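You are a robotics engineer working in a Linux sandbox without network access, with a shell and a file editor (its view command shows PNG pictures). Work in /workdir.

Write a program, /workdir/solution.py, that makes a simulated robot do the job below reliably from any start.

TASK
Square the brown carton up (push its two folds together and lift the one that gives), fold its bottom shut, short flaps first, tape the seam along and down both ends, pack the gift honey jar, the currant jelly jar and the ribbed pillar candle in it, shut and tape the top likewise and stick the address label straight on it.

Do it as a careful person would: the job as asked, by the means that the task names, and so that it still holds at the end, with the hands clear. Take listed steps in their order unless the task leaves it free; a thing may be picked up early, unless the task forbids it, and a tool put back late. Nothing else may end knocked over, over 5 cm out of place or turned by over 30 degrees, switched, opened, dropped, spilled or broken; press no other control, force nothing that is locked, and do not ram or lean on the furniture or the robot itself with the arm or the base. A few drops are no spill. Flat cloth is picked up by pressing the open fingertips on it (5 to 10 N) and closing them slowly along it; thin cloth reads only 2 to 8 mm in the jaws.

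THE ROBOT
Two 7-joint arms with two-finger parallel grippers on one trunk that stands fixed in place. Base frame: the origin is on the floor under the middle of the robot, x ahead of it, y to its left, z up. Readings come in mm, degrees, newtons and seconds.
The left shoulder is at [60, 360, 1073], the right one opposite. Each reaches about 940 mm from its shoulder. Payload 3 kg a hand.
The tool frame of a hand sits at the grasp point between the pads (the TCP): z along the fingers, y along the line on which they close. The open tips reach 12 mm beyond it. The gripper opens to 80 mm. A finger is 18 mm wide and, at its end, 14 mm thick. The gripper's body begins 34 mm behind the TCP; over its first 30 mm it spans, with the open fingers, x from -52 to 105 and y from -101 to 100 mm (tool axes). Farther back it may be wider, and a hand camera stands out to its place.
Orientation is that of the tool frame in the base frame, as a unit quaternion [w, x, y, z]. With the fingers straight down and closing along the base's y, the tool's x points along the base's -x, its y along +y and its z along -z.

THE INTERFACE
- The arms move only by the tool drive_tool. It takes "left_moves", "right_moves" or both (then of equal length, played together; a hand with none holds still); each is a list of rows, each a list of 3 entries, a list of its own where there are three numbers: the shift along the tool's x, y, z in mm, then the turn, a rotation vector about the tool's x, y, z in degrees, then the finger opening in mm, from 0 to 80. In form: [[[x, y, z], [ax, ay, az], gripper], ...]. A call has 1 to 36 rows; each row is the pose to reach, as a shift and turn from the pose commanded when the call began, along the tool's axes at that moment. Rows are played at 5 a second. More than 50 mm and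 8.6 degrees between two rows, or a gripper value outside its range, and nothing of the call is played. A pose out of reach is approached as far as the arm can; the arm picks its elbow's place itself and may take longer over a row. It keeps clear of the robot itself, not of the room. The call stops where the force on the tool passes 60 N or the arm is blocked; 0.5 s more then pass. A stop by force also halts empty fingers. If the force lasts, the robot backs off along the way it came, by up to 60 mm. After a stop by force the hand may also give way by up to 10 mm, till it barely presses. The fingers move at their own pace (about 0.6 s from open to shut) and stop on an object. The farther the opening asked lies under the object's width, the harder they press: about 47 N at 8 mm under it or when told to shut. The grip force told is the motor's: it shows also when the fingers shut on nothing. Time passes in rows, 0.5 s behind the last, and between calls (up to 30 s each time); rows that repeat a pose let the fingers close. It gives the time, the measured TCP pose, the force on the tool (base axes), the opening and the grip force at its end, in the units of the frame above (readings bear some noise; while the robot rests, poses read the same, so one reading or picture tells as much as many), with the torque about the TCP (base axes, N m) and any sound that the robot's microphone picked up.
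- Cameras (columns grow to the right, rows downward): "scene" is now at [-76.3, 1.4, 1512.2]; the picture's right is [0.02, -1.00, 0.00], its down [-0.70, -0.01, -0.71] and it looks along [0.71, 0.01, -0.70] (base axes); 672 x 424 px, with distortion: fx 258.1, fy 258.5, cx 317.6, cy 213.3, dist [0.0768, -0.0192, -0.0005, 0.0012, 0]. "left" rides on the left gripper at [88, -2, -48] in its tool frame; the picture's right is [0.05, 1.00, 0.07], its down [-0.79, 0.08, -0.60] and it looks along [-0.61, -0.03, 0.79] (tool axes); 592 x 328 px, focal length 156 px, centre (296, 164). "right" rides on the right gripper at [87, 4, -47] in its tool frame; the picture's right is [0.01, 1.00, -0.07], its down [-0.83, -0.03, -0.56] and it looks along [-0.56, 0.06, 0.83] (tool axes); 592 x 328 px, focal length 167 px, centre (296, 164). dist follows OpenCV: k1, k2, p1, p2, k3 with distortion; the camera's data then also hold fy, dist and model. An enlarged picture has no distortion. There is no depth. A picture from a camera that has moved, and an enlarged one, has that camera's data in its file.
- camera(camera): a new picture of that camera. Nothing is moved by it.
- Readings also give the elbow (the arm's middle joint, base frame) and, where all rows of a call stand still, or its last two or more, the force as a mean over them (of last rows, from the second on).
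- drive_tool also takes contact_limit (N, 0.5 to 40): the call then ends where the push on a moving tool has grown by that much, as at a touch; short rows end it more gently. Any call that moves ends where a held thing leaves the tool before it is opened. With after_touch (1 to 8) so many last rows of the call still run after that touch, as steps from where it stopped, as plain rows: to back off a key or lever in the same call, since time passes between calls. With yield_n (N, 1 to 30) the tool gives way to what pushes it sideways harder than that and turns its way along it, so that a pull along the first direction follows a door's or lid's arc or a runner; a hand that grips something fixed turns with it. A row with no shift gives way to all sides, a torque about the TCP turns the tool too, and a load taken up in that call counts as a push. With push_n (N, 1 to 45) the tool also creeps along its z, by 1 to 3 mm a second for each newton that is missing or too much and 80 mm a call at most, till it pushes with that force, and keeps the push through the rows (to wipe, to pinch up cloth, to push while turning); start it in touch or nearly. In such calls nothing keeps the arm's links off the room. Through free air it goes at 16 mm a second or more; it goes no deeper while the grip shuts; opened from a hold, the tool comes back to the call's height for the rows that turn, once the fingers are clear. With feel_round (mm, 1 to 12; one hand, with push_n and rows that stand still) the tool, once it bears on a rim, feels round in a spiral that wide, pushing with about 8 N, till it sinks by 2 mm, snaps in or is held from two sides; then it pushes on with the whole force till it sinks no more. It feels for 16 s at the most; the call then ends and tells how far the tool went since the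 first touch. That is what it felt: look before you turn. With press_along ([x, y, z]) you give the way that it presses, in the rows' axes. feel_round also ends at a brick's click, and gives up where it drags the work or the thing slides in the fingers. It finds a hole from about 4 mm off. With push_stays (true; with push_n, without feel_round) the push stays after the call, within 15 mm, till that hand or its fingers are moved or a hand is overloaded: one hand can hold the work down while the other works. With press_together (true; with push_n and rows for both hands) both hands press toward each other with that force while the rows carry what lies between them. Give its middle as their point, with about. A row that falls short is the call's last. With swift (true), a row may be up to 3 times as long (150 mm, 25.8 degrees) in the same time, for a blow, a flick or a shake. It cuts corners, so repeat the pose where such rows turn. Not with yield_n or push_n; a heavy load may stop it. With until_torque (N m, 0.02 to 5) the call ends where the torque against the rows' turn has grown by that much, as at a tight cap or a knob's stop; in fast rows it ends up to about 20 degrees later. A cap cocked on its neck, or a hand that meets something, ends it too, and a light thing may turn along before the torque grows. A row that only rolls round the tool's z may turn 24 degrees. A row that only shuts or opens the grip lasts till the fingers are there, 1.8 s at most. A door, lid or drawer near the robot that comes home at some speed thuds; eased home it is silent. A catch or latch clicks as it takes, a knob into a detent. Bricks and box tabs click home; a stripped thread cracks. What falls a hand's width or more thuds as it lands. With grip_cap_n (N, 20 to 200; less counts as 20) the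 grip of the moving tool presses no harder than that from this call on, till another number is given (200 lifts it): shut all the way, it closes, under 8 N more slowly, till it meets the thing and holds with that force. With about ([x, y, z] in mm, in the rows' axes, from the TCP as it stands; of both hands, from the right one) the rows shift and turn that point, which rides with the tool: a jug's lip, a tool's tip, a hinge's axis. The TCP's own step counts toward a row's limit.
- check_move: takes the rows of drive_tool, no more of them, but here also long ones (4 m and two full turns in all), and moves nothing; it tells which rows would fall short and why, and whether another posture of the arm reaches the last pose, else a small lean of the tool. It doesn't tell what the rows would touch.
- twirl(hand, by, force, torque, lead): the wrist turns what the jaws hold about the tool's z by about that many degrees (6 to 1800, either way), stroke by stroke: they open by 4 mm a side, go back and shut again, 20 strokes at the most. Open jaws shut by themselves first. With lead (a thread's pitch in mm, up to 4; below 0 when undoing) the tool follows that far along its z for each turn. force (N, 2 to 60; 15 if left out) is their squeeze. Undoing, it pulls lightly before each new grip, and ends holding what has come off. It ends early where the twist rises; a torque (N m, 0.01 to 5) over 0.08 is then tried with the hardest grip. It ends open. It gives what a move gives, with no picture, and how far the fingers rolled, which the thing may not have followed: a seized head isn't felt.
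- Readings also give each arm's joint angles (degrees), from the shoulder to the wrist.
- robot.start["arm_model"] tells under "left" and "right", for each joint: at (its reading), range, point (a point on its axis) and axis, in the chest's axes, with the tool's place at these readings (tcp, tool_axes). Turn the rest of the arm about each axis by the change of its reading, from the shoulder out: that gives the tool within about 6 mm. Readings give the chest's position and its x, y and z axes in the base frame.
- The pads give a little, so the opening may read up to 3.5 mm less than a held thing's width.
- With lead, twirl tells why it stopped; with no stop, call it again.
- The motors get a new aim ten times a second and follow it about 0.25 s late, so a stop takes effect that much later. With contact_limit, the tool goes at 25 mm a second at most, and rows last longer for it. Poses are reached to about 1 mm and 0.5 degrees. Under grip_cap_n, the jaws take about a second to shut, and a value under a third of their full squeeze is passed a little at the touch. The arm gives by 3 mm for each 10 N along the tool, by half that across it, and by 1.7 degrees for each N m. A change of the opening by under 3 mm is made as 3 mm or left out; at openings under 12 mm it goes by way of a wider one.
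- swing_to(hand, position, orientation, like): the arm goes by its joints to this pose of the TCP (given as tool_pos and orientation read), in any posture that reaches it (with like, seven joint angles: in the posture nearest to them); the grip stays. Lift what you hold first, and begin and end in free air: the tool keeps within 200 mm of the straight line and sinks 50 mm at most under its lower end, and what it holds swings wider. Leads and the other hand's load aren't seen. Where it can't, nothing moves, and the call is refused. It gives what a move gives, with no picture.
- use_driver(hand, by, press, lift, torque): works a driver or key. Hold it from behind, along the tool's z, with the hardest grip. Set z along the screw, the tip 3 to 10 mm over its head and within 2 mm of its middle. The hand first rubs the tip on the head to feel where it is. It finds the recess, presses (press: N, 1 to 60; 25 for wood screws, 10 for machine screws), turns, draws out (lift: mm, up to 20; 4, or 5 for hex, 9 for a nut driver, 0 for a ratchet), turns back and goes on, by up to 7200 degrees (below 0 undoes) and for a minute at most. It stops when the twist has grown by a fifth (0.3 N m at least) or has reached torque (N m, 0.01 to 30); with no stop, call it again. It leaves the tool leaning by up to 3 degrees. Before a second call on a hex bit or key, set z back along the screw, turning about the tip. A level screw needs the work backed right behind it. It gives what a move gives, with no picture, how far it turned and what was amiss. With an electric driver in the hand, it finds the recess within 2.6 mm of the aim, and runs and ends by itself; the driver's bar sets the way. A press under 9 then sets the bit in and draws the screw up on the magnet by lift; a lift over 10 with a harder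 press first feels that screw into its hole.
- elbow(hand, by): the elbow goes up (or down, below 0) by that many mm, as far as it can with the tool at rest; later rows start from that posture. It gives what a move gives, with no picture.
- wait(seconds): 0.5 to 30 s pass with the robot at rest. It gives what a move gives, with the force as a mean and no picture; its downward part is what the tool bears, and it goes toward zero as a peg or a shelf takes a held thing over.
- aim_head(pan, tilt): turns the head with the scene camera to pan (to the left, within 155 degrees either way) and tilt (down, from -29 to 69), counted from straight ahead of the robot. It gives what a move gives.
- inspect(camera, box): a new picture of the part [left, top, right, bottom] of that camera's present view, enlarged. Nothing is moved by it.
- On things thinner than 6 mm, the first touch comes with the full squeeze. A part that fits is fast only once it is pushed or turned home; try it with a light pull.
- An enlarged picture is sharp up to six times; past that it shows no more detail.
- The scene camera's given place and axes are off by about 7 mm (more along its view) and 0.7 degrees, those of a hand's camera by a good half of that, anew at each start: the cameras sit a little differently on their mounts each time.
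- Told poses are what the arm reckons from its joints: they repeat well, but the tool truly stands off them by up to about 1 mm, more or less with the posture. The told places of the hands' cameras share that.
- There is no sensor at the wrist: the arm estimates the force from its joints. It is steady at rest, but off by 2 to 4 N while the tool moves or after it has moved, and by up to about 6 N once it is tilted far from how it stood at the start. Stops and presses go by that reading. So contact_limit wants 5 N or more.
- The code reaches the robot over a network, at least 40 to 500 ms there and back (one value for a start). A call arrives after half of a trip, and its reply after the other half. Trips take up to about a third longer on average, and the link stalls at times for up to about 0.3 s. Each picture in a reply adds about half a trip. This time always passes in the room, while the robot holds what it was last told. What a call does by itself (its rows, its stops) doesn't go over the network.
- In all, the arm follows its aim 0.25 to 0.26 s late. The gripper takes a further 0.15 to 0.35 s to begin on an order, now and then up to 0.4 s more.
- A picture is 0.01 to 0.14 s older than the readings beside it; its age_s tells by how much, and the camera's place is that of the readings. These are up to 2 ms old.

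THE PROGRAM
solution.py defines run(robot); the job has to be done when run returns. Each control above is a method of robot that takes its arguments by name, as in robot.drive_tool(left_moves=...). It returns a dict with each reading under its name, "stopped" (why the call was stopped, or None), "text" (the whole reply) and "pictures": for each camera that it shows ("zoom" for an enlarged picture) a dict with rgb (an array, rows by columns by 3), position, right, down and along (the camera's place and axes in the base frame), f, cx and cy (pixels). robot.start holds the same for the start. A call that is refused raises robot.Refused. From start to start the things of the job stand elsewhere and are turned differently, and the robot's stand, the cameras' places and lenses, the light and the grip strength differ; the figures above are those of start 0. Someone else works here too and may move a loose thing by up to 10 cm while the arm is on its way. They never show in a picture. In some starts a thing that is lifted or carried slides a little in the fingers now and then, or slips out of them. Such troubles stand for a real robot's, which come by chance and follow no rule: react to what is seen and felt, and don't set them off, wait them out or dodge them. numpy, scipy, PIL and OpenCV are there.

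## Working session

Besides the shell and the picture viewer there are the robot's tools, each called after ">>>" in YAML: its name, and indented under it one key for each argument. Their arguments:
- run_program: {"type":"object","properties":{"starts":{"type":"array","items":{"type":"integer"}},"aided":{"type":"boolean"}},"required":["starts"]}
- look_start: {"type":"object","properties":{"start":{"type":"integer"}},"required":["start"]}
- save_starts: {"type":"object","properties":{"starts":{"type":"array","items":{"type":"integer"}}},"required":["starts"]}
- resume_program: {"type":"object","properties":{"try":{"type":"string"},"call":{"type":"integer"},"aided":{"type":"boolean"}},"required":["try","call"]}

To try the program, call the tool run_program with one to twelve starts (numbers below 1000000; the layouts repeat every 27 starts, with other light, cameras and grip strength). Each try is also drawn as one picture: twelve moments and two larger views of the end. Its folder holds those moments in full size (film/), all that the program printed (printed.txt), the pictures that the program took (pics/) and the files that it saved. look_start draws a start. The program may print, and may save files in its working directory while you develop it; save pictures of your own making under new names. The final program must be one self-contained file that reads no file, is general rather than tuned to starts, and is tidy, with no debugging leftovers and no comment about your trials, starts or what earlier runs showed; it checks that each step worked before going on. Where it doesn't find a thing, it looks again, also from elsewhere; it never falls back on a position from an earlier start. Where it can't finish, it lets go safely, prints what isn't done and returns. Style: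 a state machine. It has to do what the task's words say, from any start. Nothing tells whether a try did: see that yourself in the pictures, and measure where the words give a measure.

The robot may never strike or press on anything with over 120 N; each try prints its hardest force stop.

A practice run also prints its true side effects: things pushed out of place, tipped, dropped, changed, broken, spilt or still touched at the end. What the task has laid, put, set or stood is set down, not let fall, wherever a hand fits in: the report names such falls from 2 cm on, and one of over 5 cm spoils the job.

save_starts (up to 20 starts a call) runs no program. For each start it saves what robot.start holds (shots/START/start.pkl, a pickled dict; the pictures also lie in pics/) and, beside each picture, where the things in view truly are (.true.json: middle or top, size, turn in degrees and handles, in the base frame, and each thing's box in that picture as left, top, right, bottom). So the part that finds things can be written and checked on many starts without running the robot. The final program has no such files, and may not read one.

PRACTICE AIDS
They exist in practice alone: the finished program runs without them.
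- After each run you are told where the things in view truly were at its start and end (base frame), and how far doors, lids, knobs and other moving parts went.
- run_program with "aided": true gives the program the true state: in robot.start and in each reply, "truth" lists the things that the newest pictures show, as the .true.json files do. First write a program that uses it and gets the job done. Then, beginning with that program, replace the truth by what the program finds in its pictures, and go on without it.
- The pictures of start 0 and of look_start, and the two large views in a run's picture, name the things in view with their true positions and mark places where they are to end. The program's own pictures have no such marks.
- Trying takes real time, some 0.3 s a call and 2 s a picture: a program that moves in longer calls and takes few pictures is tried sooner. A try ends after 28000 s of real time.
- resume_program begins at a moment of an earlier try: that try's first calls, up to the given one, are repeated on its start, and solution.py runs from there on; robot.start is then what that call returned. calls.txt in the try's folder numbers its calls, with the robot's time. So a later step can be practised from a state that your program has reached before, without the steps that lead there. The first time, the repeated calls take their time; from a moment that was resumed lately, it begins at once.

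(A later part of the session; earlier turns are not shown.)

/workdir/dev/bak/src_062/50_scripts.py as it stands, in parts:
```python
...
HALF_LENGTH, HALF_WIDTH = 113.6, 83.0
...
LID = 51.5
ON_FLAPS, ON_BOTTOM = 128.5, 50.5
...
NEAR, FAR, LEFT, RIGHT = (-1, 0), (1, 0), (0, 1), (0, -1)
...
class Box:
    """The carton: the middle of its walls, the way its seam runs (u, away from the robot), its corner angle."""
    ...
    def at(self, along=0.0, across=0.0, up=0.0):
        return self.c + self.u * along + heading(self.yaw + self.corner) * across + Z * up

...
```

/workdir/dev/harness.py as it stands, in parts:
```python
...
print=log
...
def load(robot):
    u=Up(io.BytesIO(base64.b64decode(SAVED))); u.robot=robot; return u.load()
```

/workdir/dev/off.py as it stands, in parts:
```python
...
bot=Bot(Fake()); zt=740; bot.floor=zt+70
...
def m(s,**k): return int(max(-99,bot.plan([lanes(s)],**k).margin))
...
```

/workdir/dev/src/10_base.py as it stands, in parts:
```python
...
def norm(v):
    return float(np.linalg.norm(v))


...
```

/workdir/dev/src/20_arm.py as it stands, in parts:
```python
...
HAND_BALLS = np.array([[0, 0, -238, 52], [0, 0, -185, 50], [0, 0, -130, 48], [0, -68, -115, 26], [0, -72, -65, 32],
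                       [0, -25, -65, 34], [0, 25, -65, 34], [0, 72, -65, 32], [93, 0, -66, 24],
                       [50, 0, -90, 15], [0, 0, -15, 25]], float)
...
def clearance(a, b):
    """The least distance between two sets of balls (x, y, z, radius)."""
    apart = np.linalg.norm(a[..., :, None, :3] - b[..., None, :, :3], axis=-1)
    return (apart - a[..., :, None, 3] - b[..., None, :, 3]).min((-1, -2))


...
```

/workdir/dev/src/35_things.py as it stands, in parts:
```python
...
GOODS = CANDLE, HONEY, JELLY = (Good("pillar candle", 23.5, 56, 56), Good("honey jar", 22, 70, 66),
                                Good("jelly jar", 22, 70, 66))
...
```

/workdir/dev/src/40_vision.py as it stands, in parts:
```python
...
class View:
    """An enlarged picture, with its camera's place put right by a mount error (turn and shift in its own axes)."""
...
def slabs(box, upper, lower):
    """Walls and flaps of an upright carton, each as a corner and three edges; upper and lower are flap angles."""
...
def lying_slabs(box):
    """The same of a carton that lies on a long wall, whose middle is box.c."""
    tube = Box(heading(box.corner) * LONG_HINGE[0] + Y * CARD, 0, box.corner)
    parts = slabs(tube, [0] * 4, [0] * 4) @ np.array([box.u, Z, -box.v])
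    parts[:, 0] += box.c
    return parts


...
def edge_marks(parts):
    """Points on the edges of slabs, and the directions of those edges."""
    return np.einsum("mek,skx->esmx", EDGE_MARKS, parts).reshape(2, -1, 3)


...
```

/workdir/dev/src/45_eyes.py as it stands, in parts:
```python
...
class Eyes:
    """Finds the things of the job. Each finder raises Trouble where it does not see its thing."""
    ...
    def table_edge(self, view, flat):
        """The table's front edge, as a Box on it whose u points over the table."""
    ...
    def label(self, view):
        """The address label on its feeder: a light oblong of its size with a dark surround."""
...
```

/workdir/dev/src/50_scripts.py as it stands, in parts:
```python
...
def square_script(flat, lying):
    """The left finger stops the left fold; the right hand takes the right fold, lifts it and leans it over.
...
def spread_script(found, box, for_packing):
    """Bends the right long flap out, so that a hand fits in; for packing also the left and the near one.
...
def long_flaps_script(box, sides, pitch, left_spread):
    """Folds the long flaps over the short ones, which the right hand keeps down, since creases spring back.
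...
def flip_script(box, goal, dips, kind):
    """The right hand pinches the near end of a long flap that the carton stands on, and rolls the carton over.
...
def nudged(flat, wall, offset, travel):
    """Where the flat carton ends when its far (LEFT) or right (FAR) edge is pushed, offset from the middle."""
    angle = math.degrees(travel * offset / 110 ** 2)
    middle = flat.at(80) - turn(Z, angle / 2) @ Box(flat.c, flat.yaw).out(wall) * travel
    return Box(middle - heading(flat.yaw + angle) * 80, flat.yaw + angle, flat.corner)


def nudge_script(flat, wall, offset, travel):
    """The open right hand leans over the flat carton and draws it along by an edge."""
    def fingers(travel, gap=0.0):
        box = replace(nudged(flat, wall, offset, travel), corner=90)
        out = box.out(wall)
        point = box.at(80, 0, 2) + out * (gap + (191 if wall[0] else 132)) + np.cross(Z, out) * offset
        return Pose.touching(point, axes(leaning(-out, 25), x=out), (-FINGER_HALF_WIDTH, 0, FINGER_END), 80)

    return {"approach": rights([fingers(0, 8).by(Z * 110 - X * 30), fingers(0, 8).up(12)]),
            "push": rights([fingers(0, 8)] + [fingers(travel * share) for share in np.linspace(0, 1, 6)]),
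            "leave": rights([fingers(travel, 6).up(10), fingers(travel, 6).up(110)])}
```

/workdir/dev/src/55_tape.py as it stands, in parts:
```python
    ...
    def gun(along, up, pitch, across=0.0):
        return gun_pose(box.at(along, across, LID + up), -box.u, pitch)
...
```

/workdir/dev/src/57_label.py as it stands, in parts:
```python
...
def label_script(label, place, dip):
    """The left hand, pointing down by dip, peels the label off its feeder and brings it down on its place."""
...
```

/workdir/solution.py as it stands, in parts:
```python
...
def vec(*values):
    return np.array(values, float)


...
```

View /tmp/m.png

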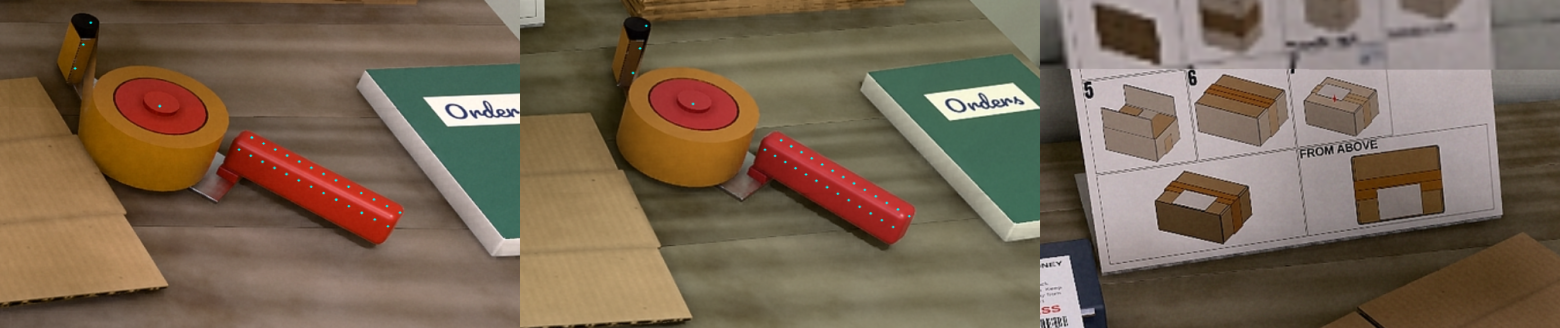

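```bash
cd /workdir/dev; cat > src/58_room.py <<'EOF'


# ---------------------------------------------------------------- room on the table

SHOULDERS = {"left": vec(60, 360), "right": vec(60, -360)}
HANDIEST, WORK_YAW, LYING_YAW = vec(660, -150), -26.0, -63.0
NUDGES = list(product((LEFT, FAR), (0, 30, -30, 60, -60), (30, 60, 90, 120)))


def stretch(hand, point):
    return norm(point[:2] - SHOULDERS[hand])


def hand_balls(script):
    """Balls that cover the hands all through a script."""
    balls = []
    for pose in filter(None, (pose for part in script.values() for pair in part for pose in pair)):
        hand = np.vstack([HAND_BALLS, [[0, side * (pose.gap / 2 + 7), 2, 10] for side in (-1, 1)]])
        balls.append(np.c_[pose.p + hand[:, :3] @ pose.R.T, hand[:, 3]])
    return np.vstack(balls)


def card_balls(*shapes):
    return np.pad(edge_marks(np.vstack(shapes))[0][::5], ((0, 0), (0, 1)))


def room(balls, posts):
    """How far balls stay from each of some upright posts (x, y, top, radius)."""
    beside = np.linalg.norm(balls[:, None, :2] - posts[:, :2], axis=2) - posts[:, 3]
    above = balls[:, None, 2] - posts[:, 2]
    return (np.where(above > 0, np.hypot(np.maximum(beside, 0), above), beside) - balls[:, 3:]).min(0)


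def goods_posts(places):
    return np.array([[*place + Z * 70, 27] for place in places]).reshape(-1, 4)


def label_place(box):
    return Box(box.at(-5, 38, LID), box.yaw)


@dataclass
class Opening:
    """How the flat carton is to be opened: the nudge due first, where it is to lie, and the room that all this takes."""
    nudge: dict | None
    lying: Box
    balls: np.ndarray


class Layout:
    """Finds room for the work between the table's edge, the label's feeder and the tape gun."""

    def __init__(self, edge, label, gun):
        self.edge = edge
        feeder = [[*label.at(along, across), 22] for along in (-14, 26, 66) for across in (-40, 0, 40)]
        feeder += [[*label.at(-38, across), 20] for across in (-20, 20)]
        parts = ((37, 8, 56), (105, -35, 25), (139, -54, 14), (-40, -18, 18), (-90, -18, 16), (-140, -18, 16))
        self.fixtures = np.array(feeder + [[*gun.at(along, across, 54), radius] for along, across, radius in parts])
        self.spot, self.work_balls = self._work_spot(label)

    def inside(self, point):
        return (point - self.edge.c) @ self.edge.u

    def _work_spot(self, label):
        """Where the carton is to stand, and balls for all that comes low over the table there."""
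        high, low = (Box(vec(*HANDIEST, self.edge.c[2] + up), WORK_YAW) for up in (ON_FLAPS, ON_BOTTOM))
        shut = card_balls(slabs(low, [90] * 4, [90] * 4))
        work = np.vstack([shut, card_balls(slabs(low, (-42, 0, -120, -120), [90] * 4)), [*low.at(170, 0, 20), 35],
                          hand_balls(flip_script(high, low, (16, 0), 0)), hand_balls(spread_script(low, low, True)),
                          hand_balls(long_flaps_script(low, (1, 1), 0, True))])
        peeling = hand_balls({"approach": label_script(label, label_place(low), 50)["approach"]})

        def cost(shift):
            moved = vec(*shift, 0, 0)
            tight = min(room(work + moved, self.fixtures).min(), clearance(shut + moved, peeling))
            overhang = 20 - self.inside(low.at(-HALF_LENGTH) + moved[:3])
            return norm(moved * (1.5, 1, 0, 0)) + 5 * max(0, 14 - tight) + 3 * max(0, overhang)

        shift = vec(*min(product(range(-30, 51, 10), range(-110, 41, 10)), key=cost), 0, 0)
        return low.at(up=-ON_BOTTOM) + shift[:3], work + shift

    def _lying_places(self, flat):
        """Places where the carton may come to lie as it is opened, each with its cost."""
        if stretch("left", flat.at(-110)) < 785 and stretch("right", flat.at(282)) < 790:
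            for shift in product((0, 35, -35, -70), (0, 40, -40, -80)):
                c = flat.c + vec(*shift, 0)
                if 590 < c[0] < 710 and -300 < c[1] < -60 and self.inside(c) > 110:
                    yield norm(shift) / 70 + ((flat.yaw - LYING_YAW) / 35) ** 2, Box(c, LYING_YAW)

    def openings(self, flat):
        """The ways to open the flat carton that keep clear of the fixtures, the easiest first."""
        ways, front = [], [(0, [], flat)]
        for _ in range(3):
            ways += [(cost + more, nudges, end, lying) for cost, nudges, end in front for more, lying in self._lying_places(end)]
            front = [(cost + 1 + nudge[2] / 200 + abs(nudge[1]) / 200, nudges + [(start, *nudge)], end)
                     for cost, nudges, start in front if len(nudges) < 2 for nudge in NUDGES
                     if self.inside((end := nudged(start, *nudge)).at(80)) > 95 and self._can_nudge(start, *nudge[:2])]
        least = np.minimum(room(card_balls(lying_slabs(flat)), self.fixtures) - 6, 8)
        for _, nudges, end, lying in sorted(ways, key=lambda way: way[0]):
            shapes = [start for start, *_ in nudges[1:]] + [end, lying, replace(lying, corner=141)]
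            cards = card_balls(*map(lying_slabs, shapes))
            if (room(cards, self.fixtures) > least).all():
                scripts = [nudge_script(*nudge) for nudge in nudges] + [square_script(end, lying)]
                hands = np.vstack([hand_balls(script) for script in scripts])
                if room(hands, self.fixtures).min() > 6:
                    yield Opening(scripts[0] if nudges else None, lying, np.vstack([cards, hands]))

    def _can_nudge(self, flat, wall, offset):
        point = flat_edge(flat, wall, offset)
        return stretch("right", point) < 835 and room(np.array([[*point, 20]]), self.fixtures).min() > 0
EOF
python - <<'EOF'
p='src/50_scripts.py'; s=open(p).read()
s=s.replace('''def nudge_script(flat''','''def flat_edge(flat, wall, offset):
    out = Box(flat.c, flat.yaw).out(wall)
    return flat.at(80, 0, 2) + out * (191 if wall[0] else 132) + np.cross(Z, out) * offset


def nudge_script(flat''')
s=s.replace('''        point = box.at(80, 0, 2) + out * (gap + (191 if wall[0] else 132)) + np.cross(Z, out) * offset
''','''        point = flat_edge(box, wall, offset) + out * gap
''')
open(p,'w').write(s)
EOF
cat lay.py | head -30; python - <<'EOF'
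import json,glob
for n in (0,7):
    for f in glob.glob(f'/workdir/shots/{n}/pics/*.true.json'):
        T=json.load(open(f)); T=T.get('things',T) if isinstance(T,dict) else T; print(n,f[-20:],[t['name'] for t in T if 'now' not in t])
EOF
```

```text
import sys,json,pickle,numpy as np,cv2
sys.path.insert(0,'/workdir/dev')
from cam import *
ims=[]
for n in range(20):
    st=pickle.load(open(f'/workdir/shots/{n}/start.pkl','rb')); P=dict(st['pictures']['scene'])
    for k in('position','right','down','along'): P[k]=A(P[k],float)
    d=json.load(open(f'/workdir/shots/{n}/pics/000_scene.true.json')); d=d if isinstance(d,list) else d.get('things',d); T={t['name']:t for t in d}
    zt=T['brown carton inside']['top'][2]-84
    s=.24; im=rect(P,[0,0,zt],[0,-1,0],[1,0,0],(-500,850),(420,1080),s).copy()
    def px(x,y): return (int((-y+500)*s),int((1080-x)*s))
    for y in range(-800,500,200): cv2.line(im,px(420,y),px(440,y),(255,255,0) if y==0 else (255,255,255))
    for x in(500,600,700,800,900): cv2.line(im,px(x,500),px(x,470),(255,255,255)); cv2.line(im,px(x,-10),px(x,10),(0,255,255))
    for k,col in(('gift honey jar',(255,255,0)),('currant jelly jar',(255,0,0)),('ribbed pillar candle',(0,255,0)),('parcel string ball',(255,255,255)),('address label',(0,0,255))):
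        if k in T: cv2.circle(im,px(*T[k]['centre'][:2]),int(T[k]['size'][0]/2*s),col,1)
    cv2.putText(im,str(n),(3,14),0,.5,(0,255,255),1); ims.append(im)
    c=T['brown carton inside']; u=A([np.cos(np.radians(c['yaw'])),np.sin(np.radians(c['yaw']))]); v=A([-u[1],u[0]]); cc=A(c['top'][:2])+42*v+80*u
    print(n,int(zt),'carton',cc.astype(int),int(c['yaw']),*[f"{k.split()[-2][:3]} {int(T[k]['centre'][0])},{int(T[k]['centre'][1])}"+(f",{int(T[k]['yaw'])}" if 'label' in k or 'gun' in k else '') for k in('gift honey jar','currant jelly jar','ribbed pillar candle','parcel string ball','address label','red tape gun') if k in T])
M=np.vstack([np.hstack(ims[i:i+4]) for i in range(0,20,4)]); cv2.imwrite('/tmp/m.png',M[:,:,::-1])
0 /000_scene.true.json ['brown carton', 'gift honey jar', 'brown carton inside', 'currant jelly jar', 'ribbed pillar candle', 'address label', 'parcel string ball']
0 /000_right.true.json ['brown carton', 'gift honey jar', 'brown carton inside', 'currant jelly jar', 'ribbed pillar candle', 'address label', 'parcel string ball']
0 s/000_left.true.json ['brown carton', 'gift honey jar', 'brown carton inside', 'currant jelly jar', 'ribbed pillar candle', 'address label', 'parcel string ball']
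7 /000_scene.true.json ['gift honey jar', 'brown carton inside', 'currant jelly jar', 'ribbed pillar candle', 'address label', 'red tape gun']
7 /000_right.true.json ['gift honey jar', 'brown carton inside', 'currant jelly jar', 'ribbed pillar candle', 'address label', 'red tape gun']
7 s/000_left.true.json ['gift honey jar', 'brown carton inside', 'currant jelly jar', 'ribbed pillar candle', 'address label', 'red tape gun']
```

```bash
cd /workdir/dev; cat > lays.py <<'EOF'
from off import *
import json
def layout(n):
    st=pickle.load(open(f'/workdir/shots/{n}/start.pkl','rb')); P=dict(st['pictures']['scene']); K=np.array([[P['f'],0,P['cx']],[0,P['f'],P['cy']],[0,0,1]])
    P['rgb']=cv2.undistort(P['rgb'],K,np.array(P['dist'],float)); v=View(P,np.zeros(6))
    d=json.load(open(f'/workdir/shots/{n}/pics/000_scene.true.json')); d=d if isinstance(d,list) else d.get('things',d); T={t['name']:t for t in d}
    c=T['brown carton inside']; flat=Box(Box(vec(*c['top']),c['yaw']).at(0,42,-83),c['yaw'],2); e=Eyes.__new__(Eyes); e.table=zt=flat.c[2]
    edge=e.table_edge(v,flat); t=T['address label']; label=Box(vec(*t['centre']),t['yaw']+90)
    if 'red tape gun' in T: t=T['red tape gun']; gun=Box(vec(*t['centre'][:2],zt),t['yaw']-2)
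    else:
        try: gun=e.gun(v,BENCH,BENCH_HALF,2.5)
        except Trouble: gun=Box(flat.at(80)+vec(40,-330,0),.1)
    goods={g:vec(*next(t for k,t in T.items() if g.name in k)['centre'][:2],zt) for g in GOODS}
    return flat,edge,label,gun,goods
def f2(b): return f'{b.c[0]:.0f},{b.c[1]:.0f},{b.yaw:.0f}'
def one(n):
    t=time.time(); flat,edge,label,gun,goods=layout(n); L=Layout(edge,label,gun); bot.floor=flat.c[2]+60
    out=f'{n} flat {f2(flat)} gun {f2(gun)} spot {L.spot[:2]} in{L.inside(L.spot):.0f} rm{room(L.work_balls,L.fixtures).min():.0f}'
    global nudge_script
    for it in range(4):
        seen={}; o=None
        for i,o_ in zip(range(30),L.openings(flat)):
            mm=m(o_.nudge or square_script(flat,o_.lying))
            if mm>2: o=o_; break
        if o is None: out+=' NONE'; break
        if it==0: out+=f' move{(room(np.vstack([o.balls,L.work_balls]),goods_posts(goods.values()))<15).sum()}'
        if not o.nudge: out+=f' | sq#{i} m{mm} {f2(o.lying)}'; break
        nd=next(nd for nd in NUDGES if norm(nudge_script(flat,*nd)['push'][-1][1].p-o.nudge['push'][-1][1].p)<.01); flat=nudged(flat,*nd); out+=f' | {"R" if nd[0][0] else "F"}{nd[1:]}#{i} m{mm} y{flat.yaw:.0f}'
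    return out+f' {time.time()-t:.0f}s'
if __name__=='__main__':
    from multiprocessing import Pool
    print(*Pool(4).map(one,[int(a) for a in sys.argv[1:]] or range(20)),sep='\n')
EOF
nproc; OMP_NUM_THREADS=1 python lays.py
```

```text
2
0 flat 772,-215,-96 gun 827,-651,-18 spot [ 680. -160.] in117 rm19 move2 | F(-30, 60)#0 m22 y-105 | F(60, 30)#0 m20 y-96 | sq#0 m18 683,-199,-63 3s
1 flat 719,-215,-92 gun 704,-648,-41 spot [ 660. -150.] in151 rm16 move2 | F(60, 60)#0 m20 y-75 | sq#0 m13 636,-225,-63 2s
2 flat 696,-253,-98 gun 742,-659,8 spot [ 660. -150.] in153 rm29 move2 | R(60, 90)#0 m22 y-72 | sq#0 m20 653,-166,-63 2s
3 flat 680,-237,-79 gun 735,-646,0 spot [ 660. -150.] in127 rm14 move2 | sq#0 m14 680,-237,-63 2s
4 flat 705,-211,-73 gun 769,-617,0 spot [ 660. -170.] in130 rm16 move1 | F(0, 30)#0 m10 y-73 | sq#0 m13 676,-219,-63 1s
5 flat 770,-205,-103 gun 818,-624,26 spot [ 660. -150.] in117 rm28 move2 | F(30, 90)#0 m19 y-90 | sq#0 m19 663,-193,-63 3s
6 flat 717,-391,-71 gun 783,-797,0 spot [ 680. -230.] in129 rm13 move1 | R(30, 120)#0 m21 y-54 | sq#0 m13 675,-296,-63 2s
7 flat 686,-233,-86 gun 716,-586,38 spot [ 680. -150.] in126 rm45 move2 | F(-60, 30)#0 m18 y-95 | sq#0 m15 668,-233,-63 2s
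8 flat 731,-160,-109 gun 745,-565,0 spot [ 680. -160.] in122 rm52 move2 | F(60, 30)#0 m20 y-100 | R(60, 30)#0 m22 y-92 | sq#0 m22 682,-118,-63 3s
9 flat 688,-39,-86 gun 733,-449,0 spot [ 700. -150.] in120 rm74 move1 | R(30, 60)#0 m22 y-77 | sq#0 m22 703,-61,-63 2s
10 flat 751,-97,-85 gun 798,-507,0 spot [ 680. -140.] in118 rm46 move1 | R(60, 30)#2 m16 y-76 NONE 4s
11 flat 670,-158,-75 gun 730,-565,0 spot [ 660. -150.] in122 rm70 move2 | sq#0 m21 670,-158,-63 2s
12 flat 628,-262,-63 gun 705,-663,0 spot [ 640. -220.] in128 rm14 move1 | sq#0 m14 628,-262,-63 2s
13 flat 725,-316,-97 gun 710,-671,28 spot [ 660. -260.] in139 rm16 move1 | F(30, 90)#0 m22 y-84 | R(-30, 30)#0 m22 y-88 | sq#0 m10 656,-285,-63 5s
14 flat 738,-308,-87 gun 754,-711,-2 spot [ 690. -260.] in129 rm19 move1 | R(60, 90)#0 m22 y-61 | sq#0 m13 679,-231,-63 2s
15 flat 647,-114,-91 gun 702,-543,27 spot [ 660. -150.] in153 rm72 move1 | sq#0 m22 647,-114,-63 2s
16 flat 732,-230,-116 gun 690,-666,8 spot [ 660. -180.] in127 rm18 move1 | F(60, 60)#0 m21 y-99 | sq#0 m19 652,-205,-63 2s
17 flat 725,-113,-81 gun 831,-483,35 spot [ 710. -150.] in107 rm59 NONE 1s
18 flat 665,-23,-82 gun 716,-432,0 spot [ 670. -150.] in125 rm66 move0 | sq#0 m22 665,-63,-63 2s
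19 flat 751,-225,-84 gun 799,-634,0 spot [ 660. -150.] in133 rm12 move2 | F(30, 60)#0 m21 y-75 | sq#0 m12 680,-237,-63 1s
```

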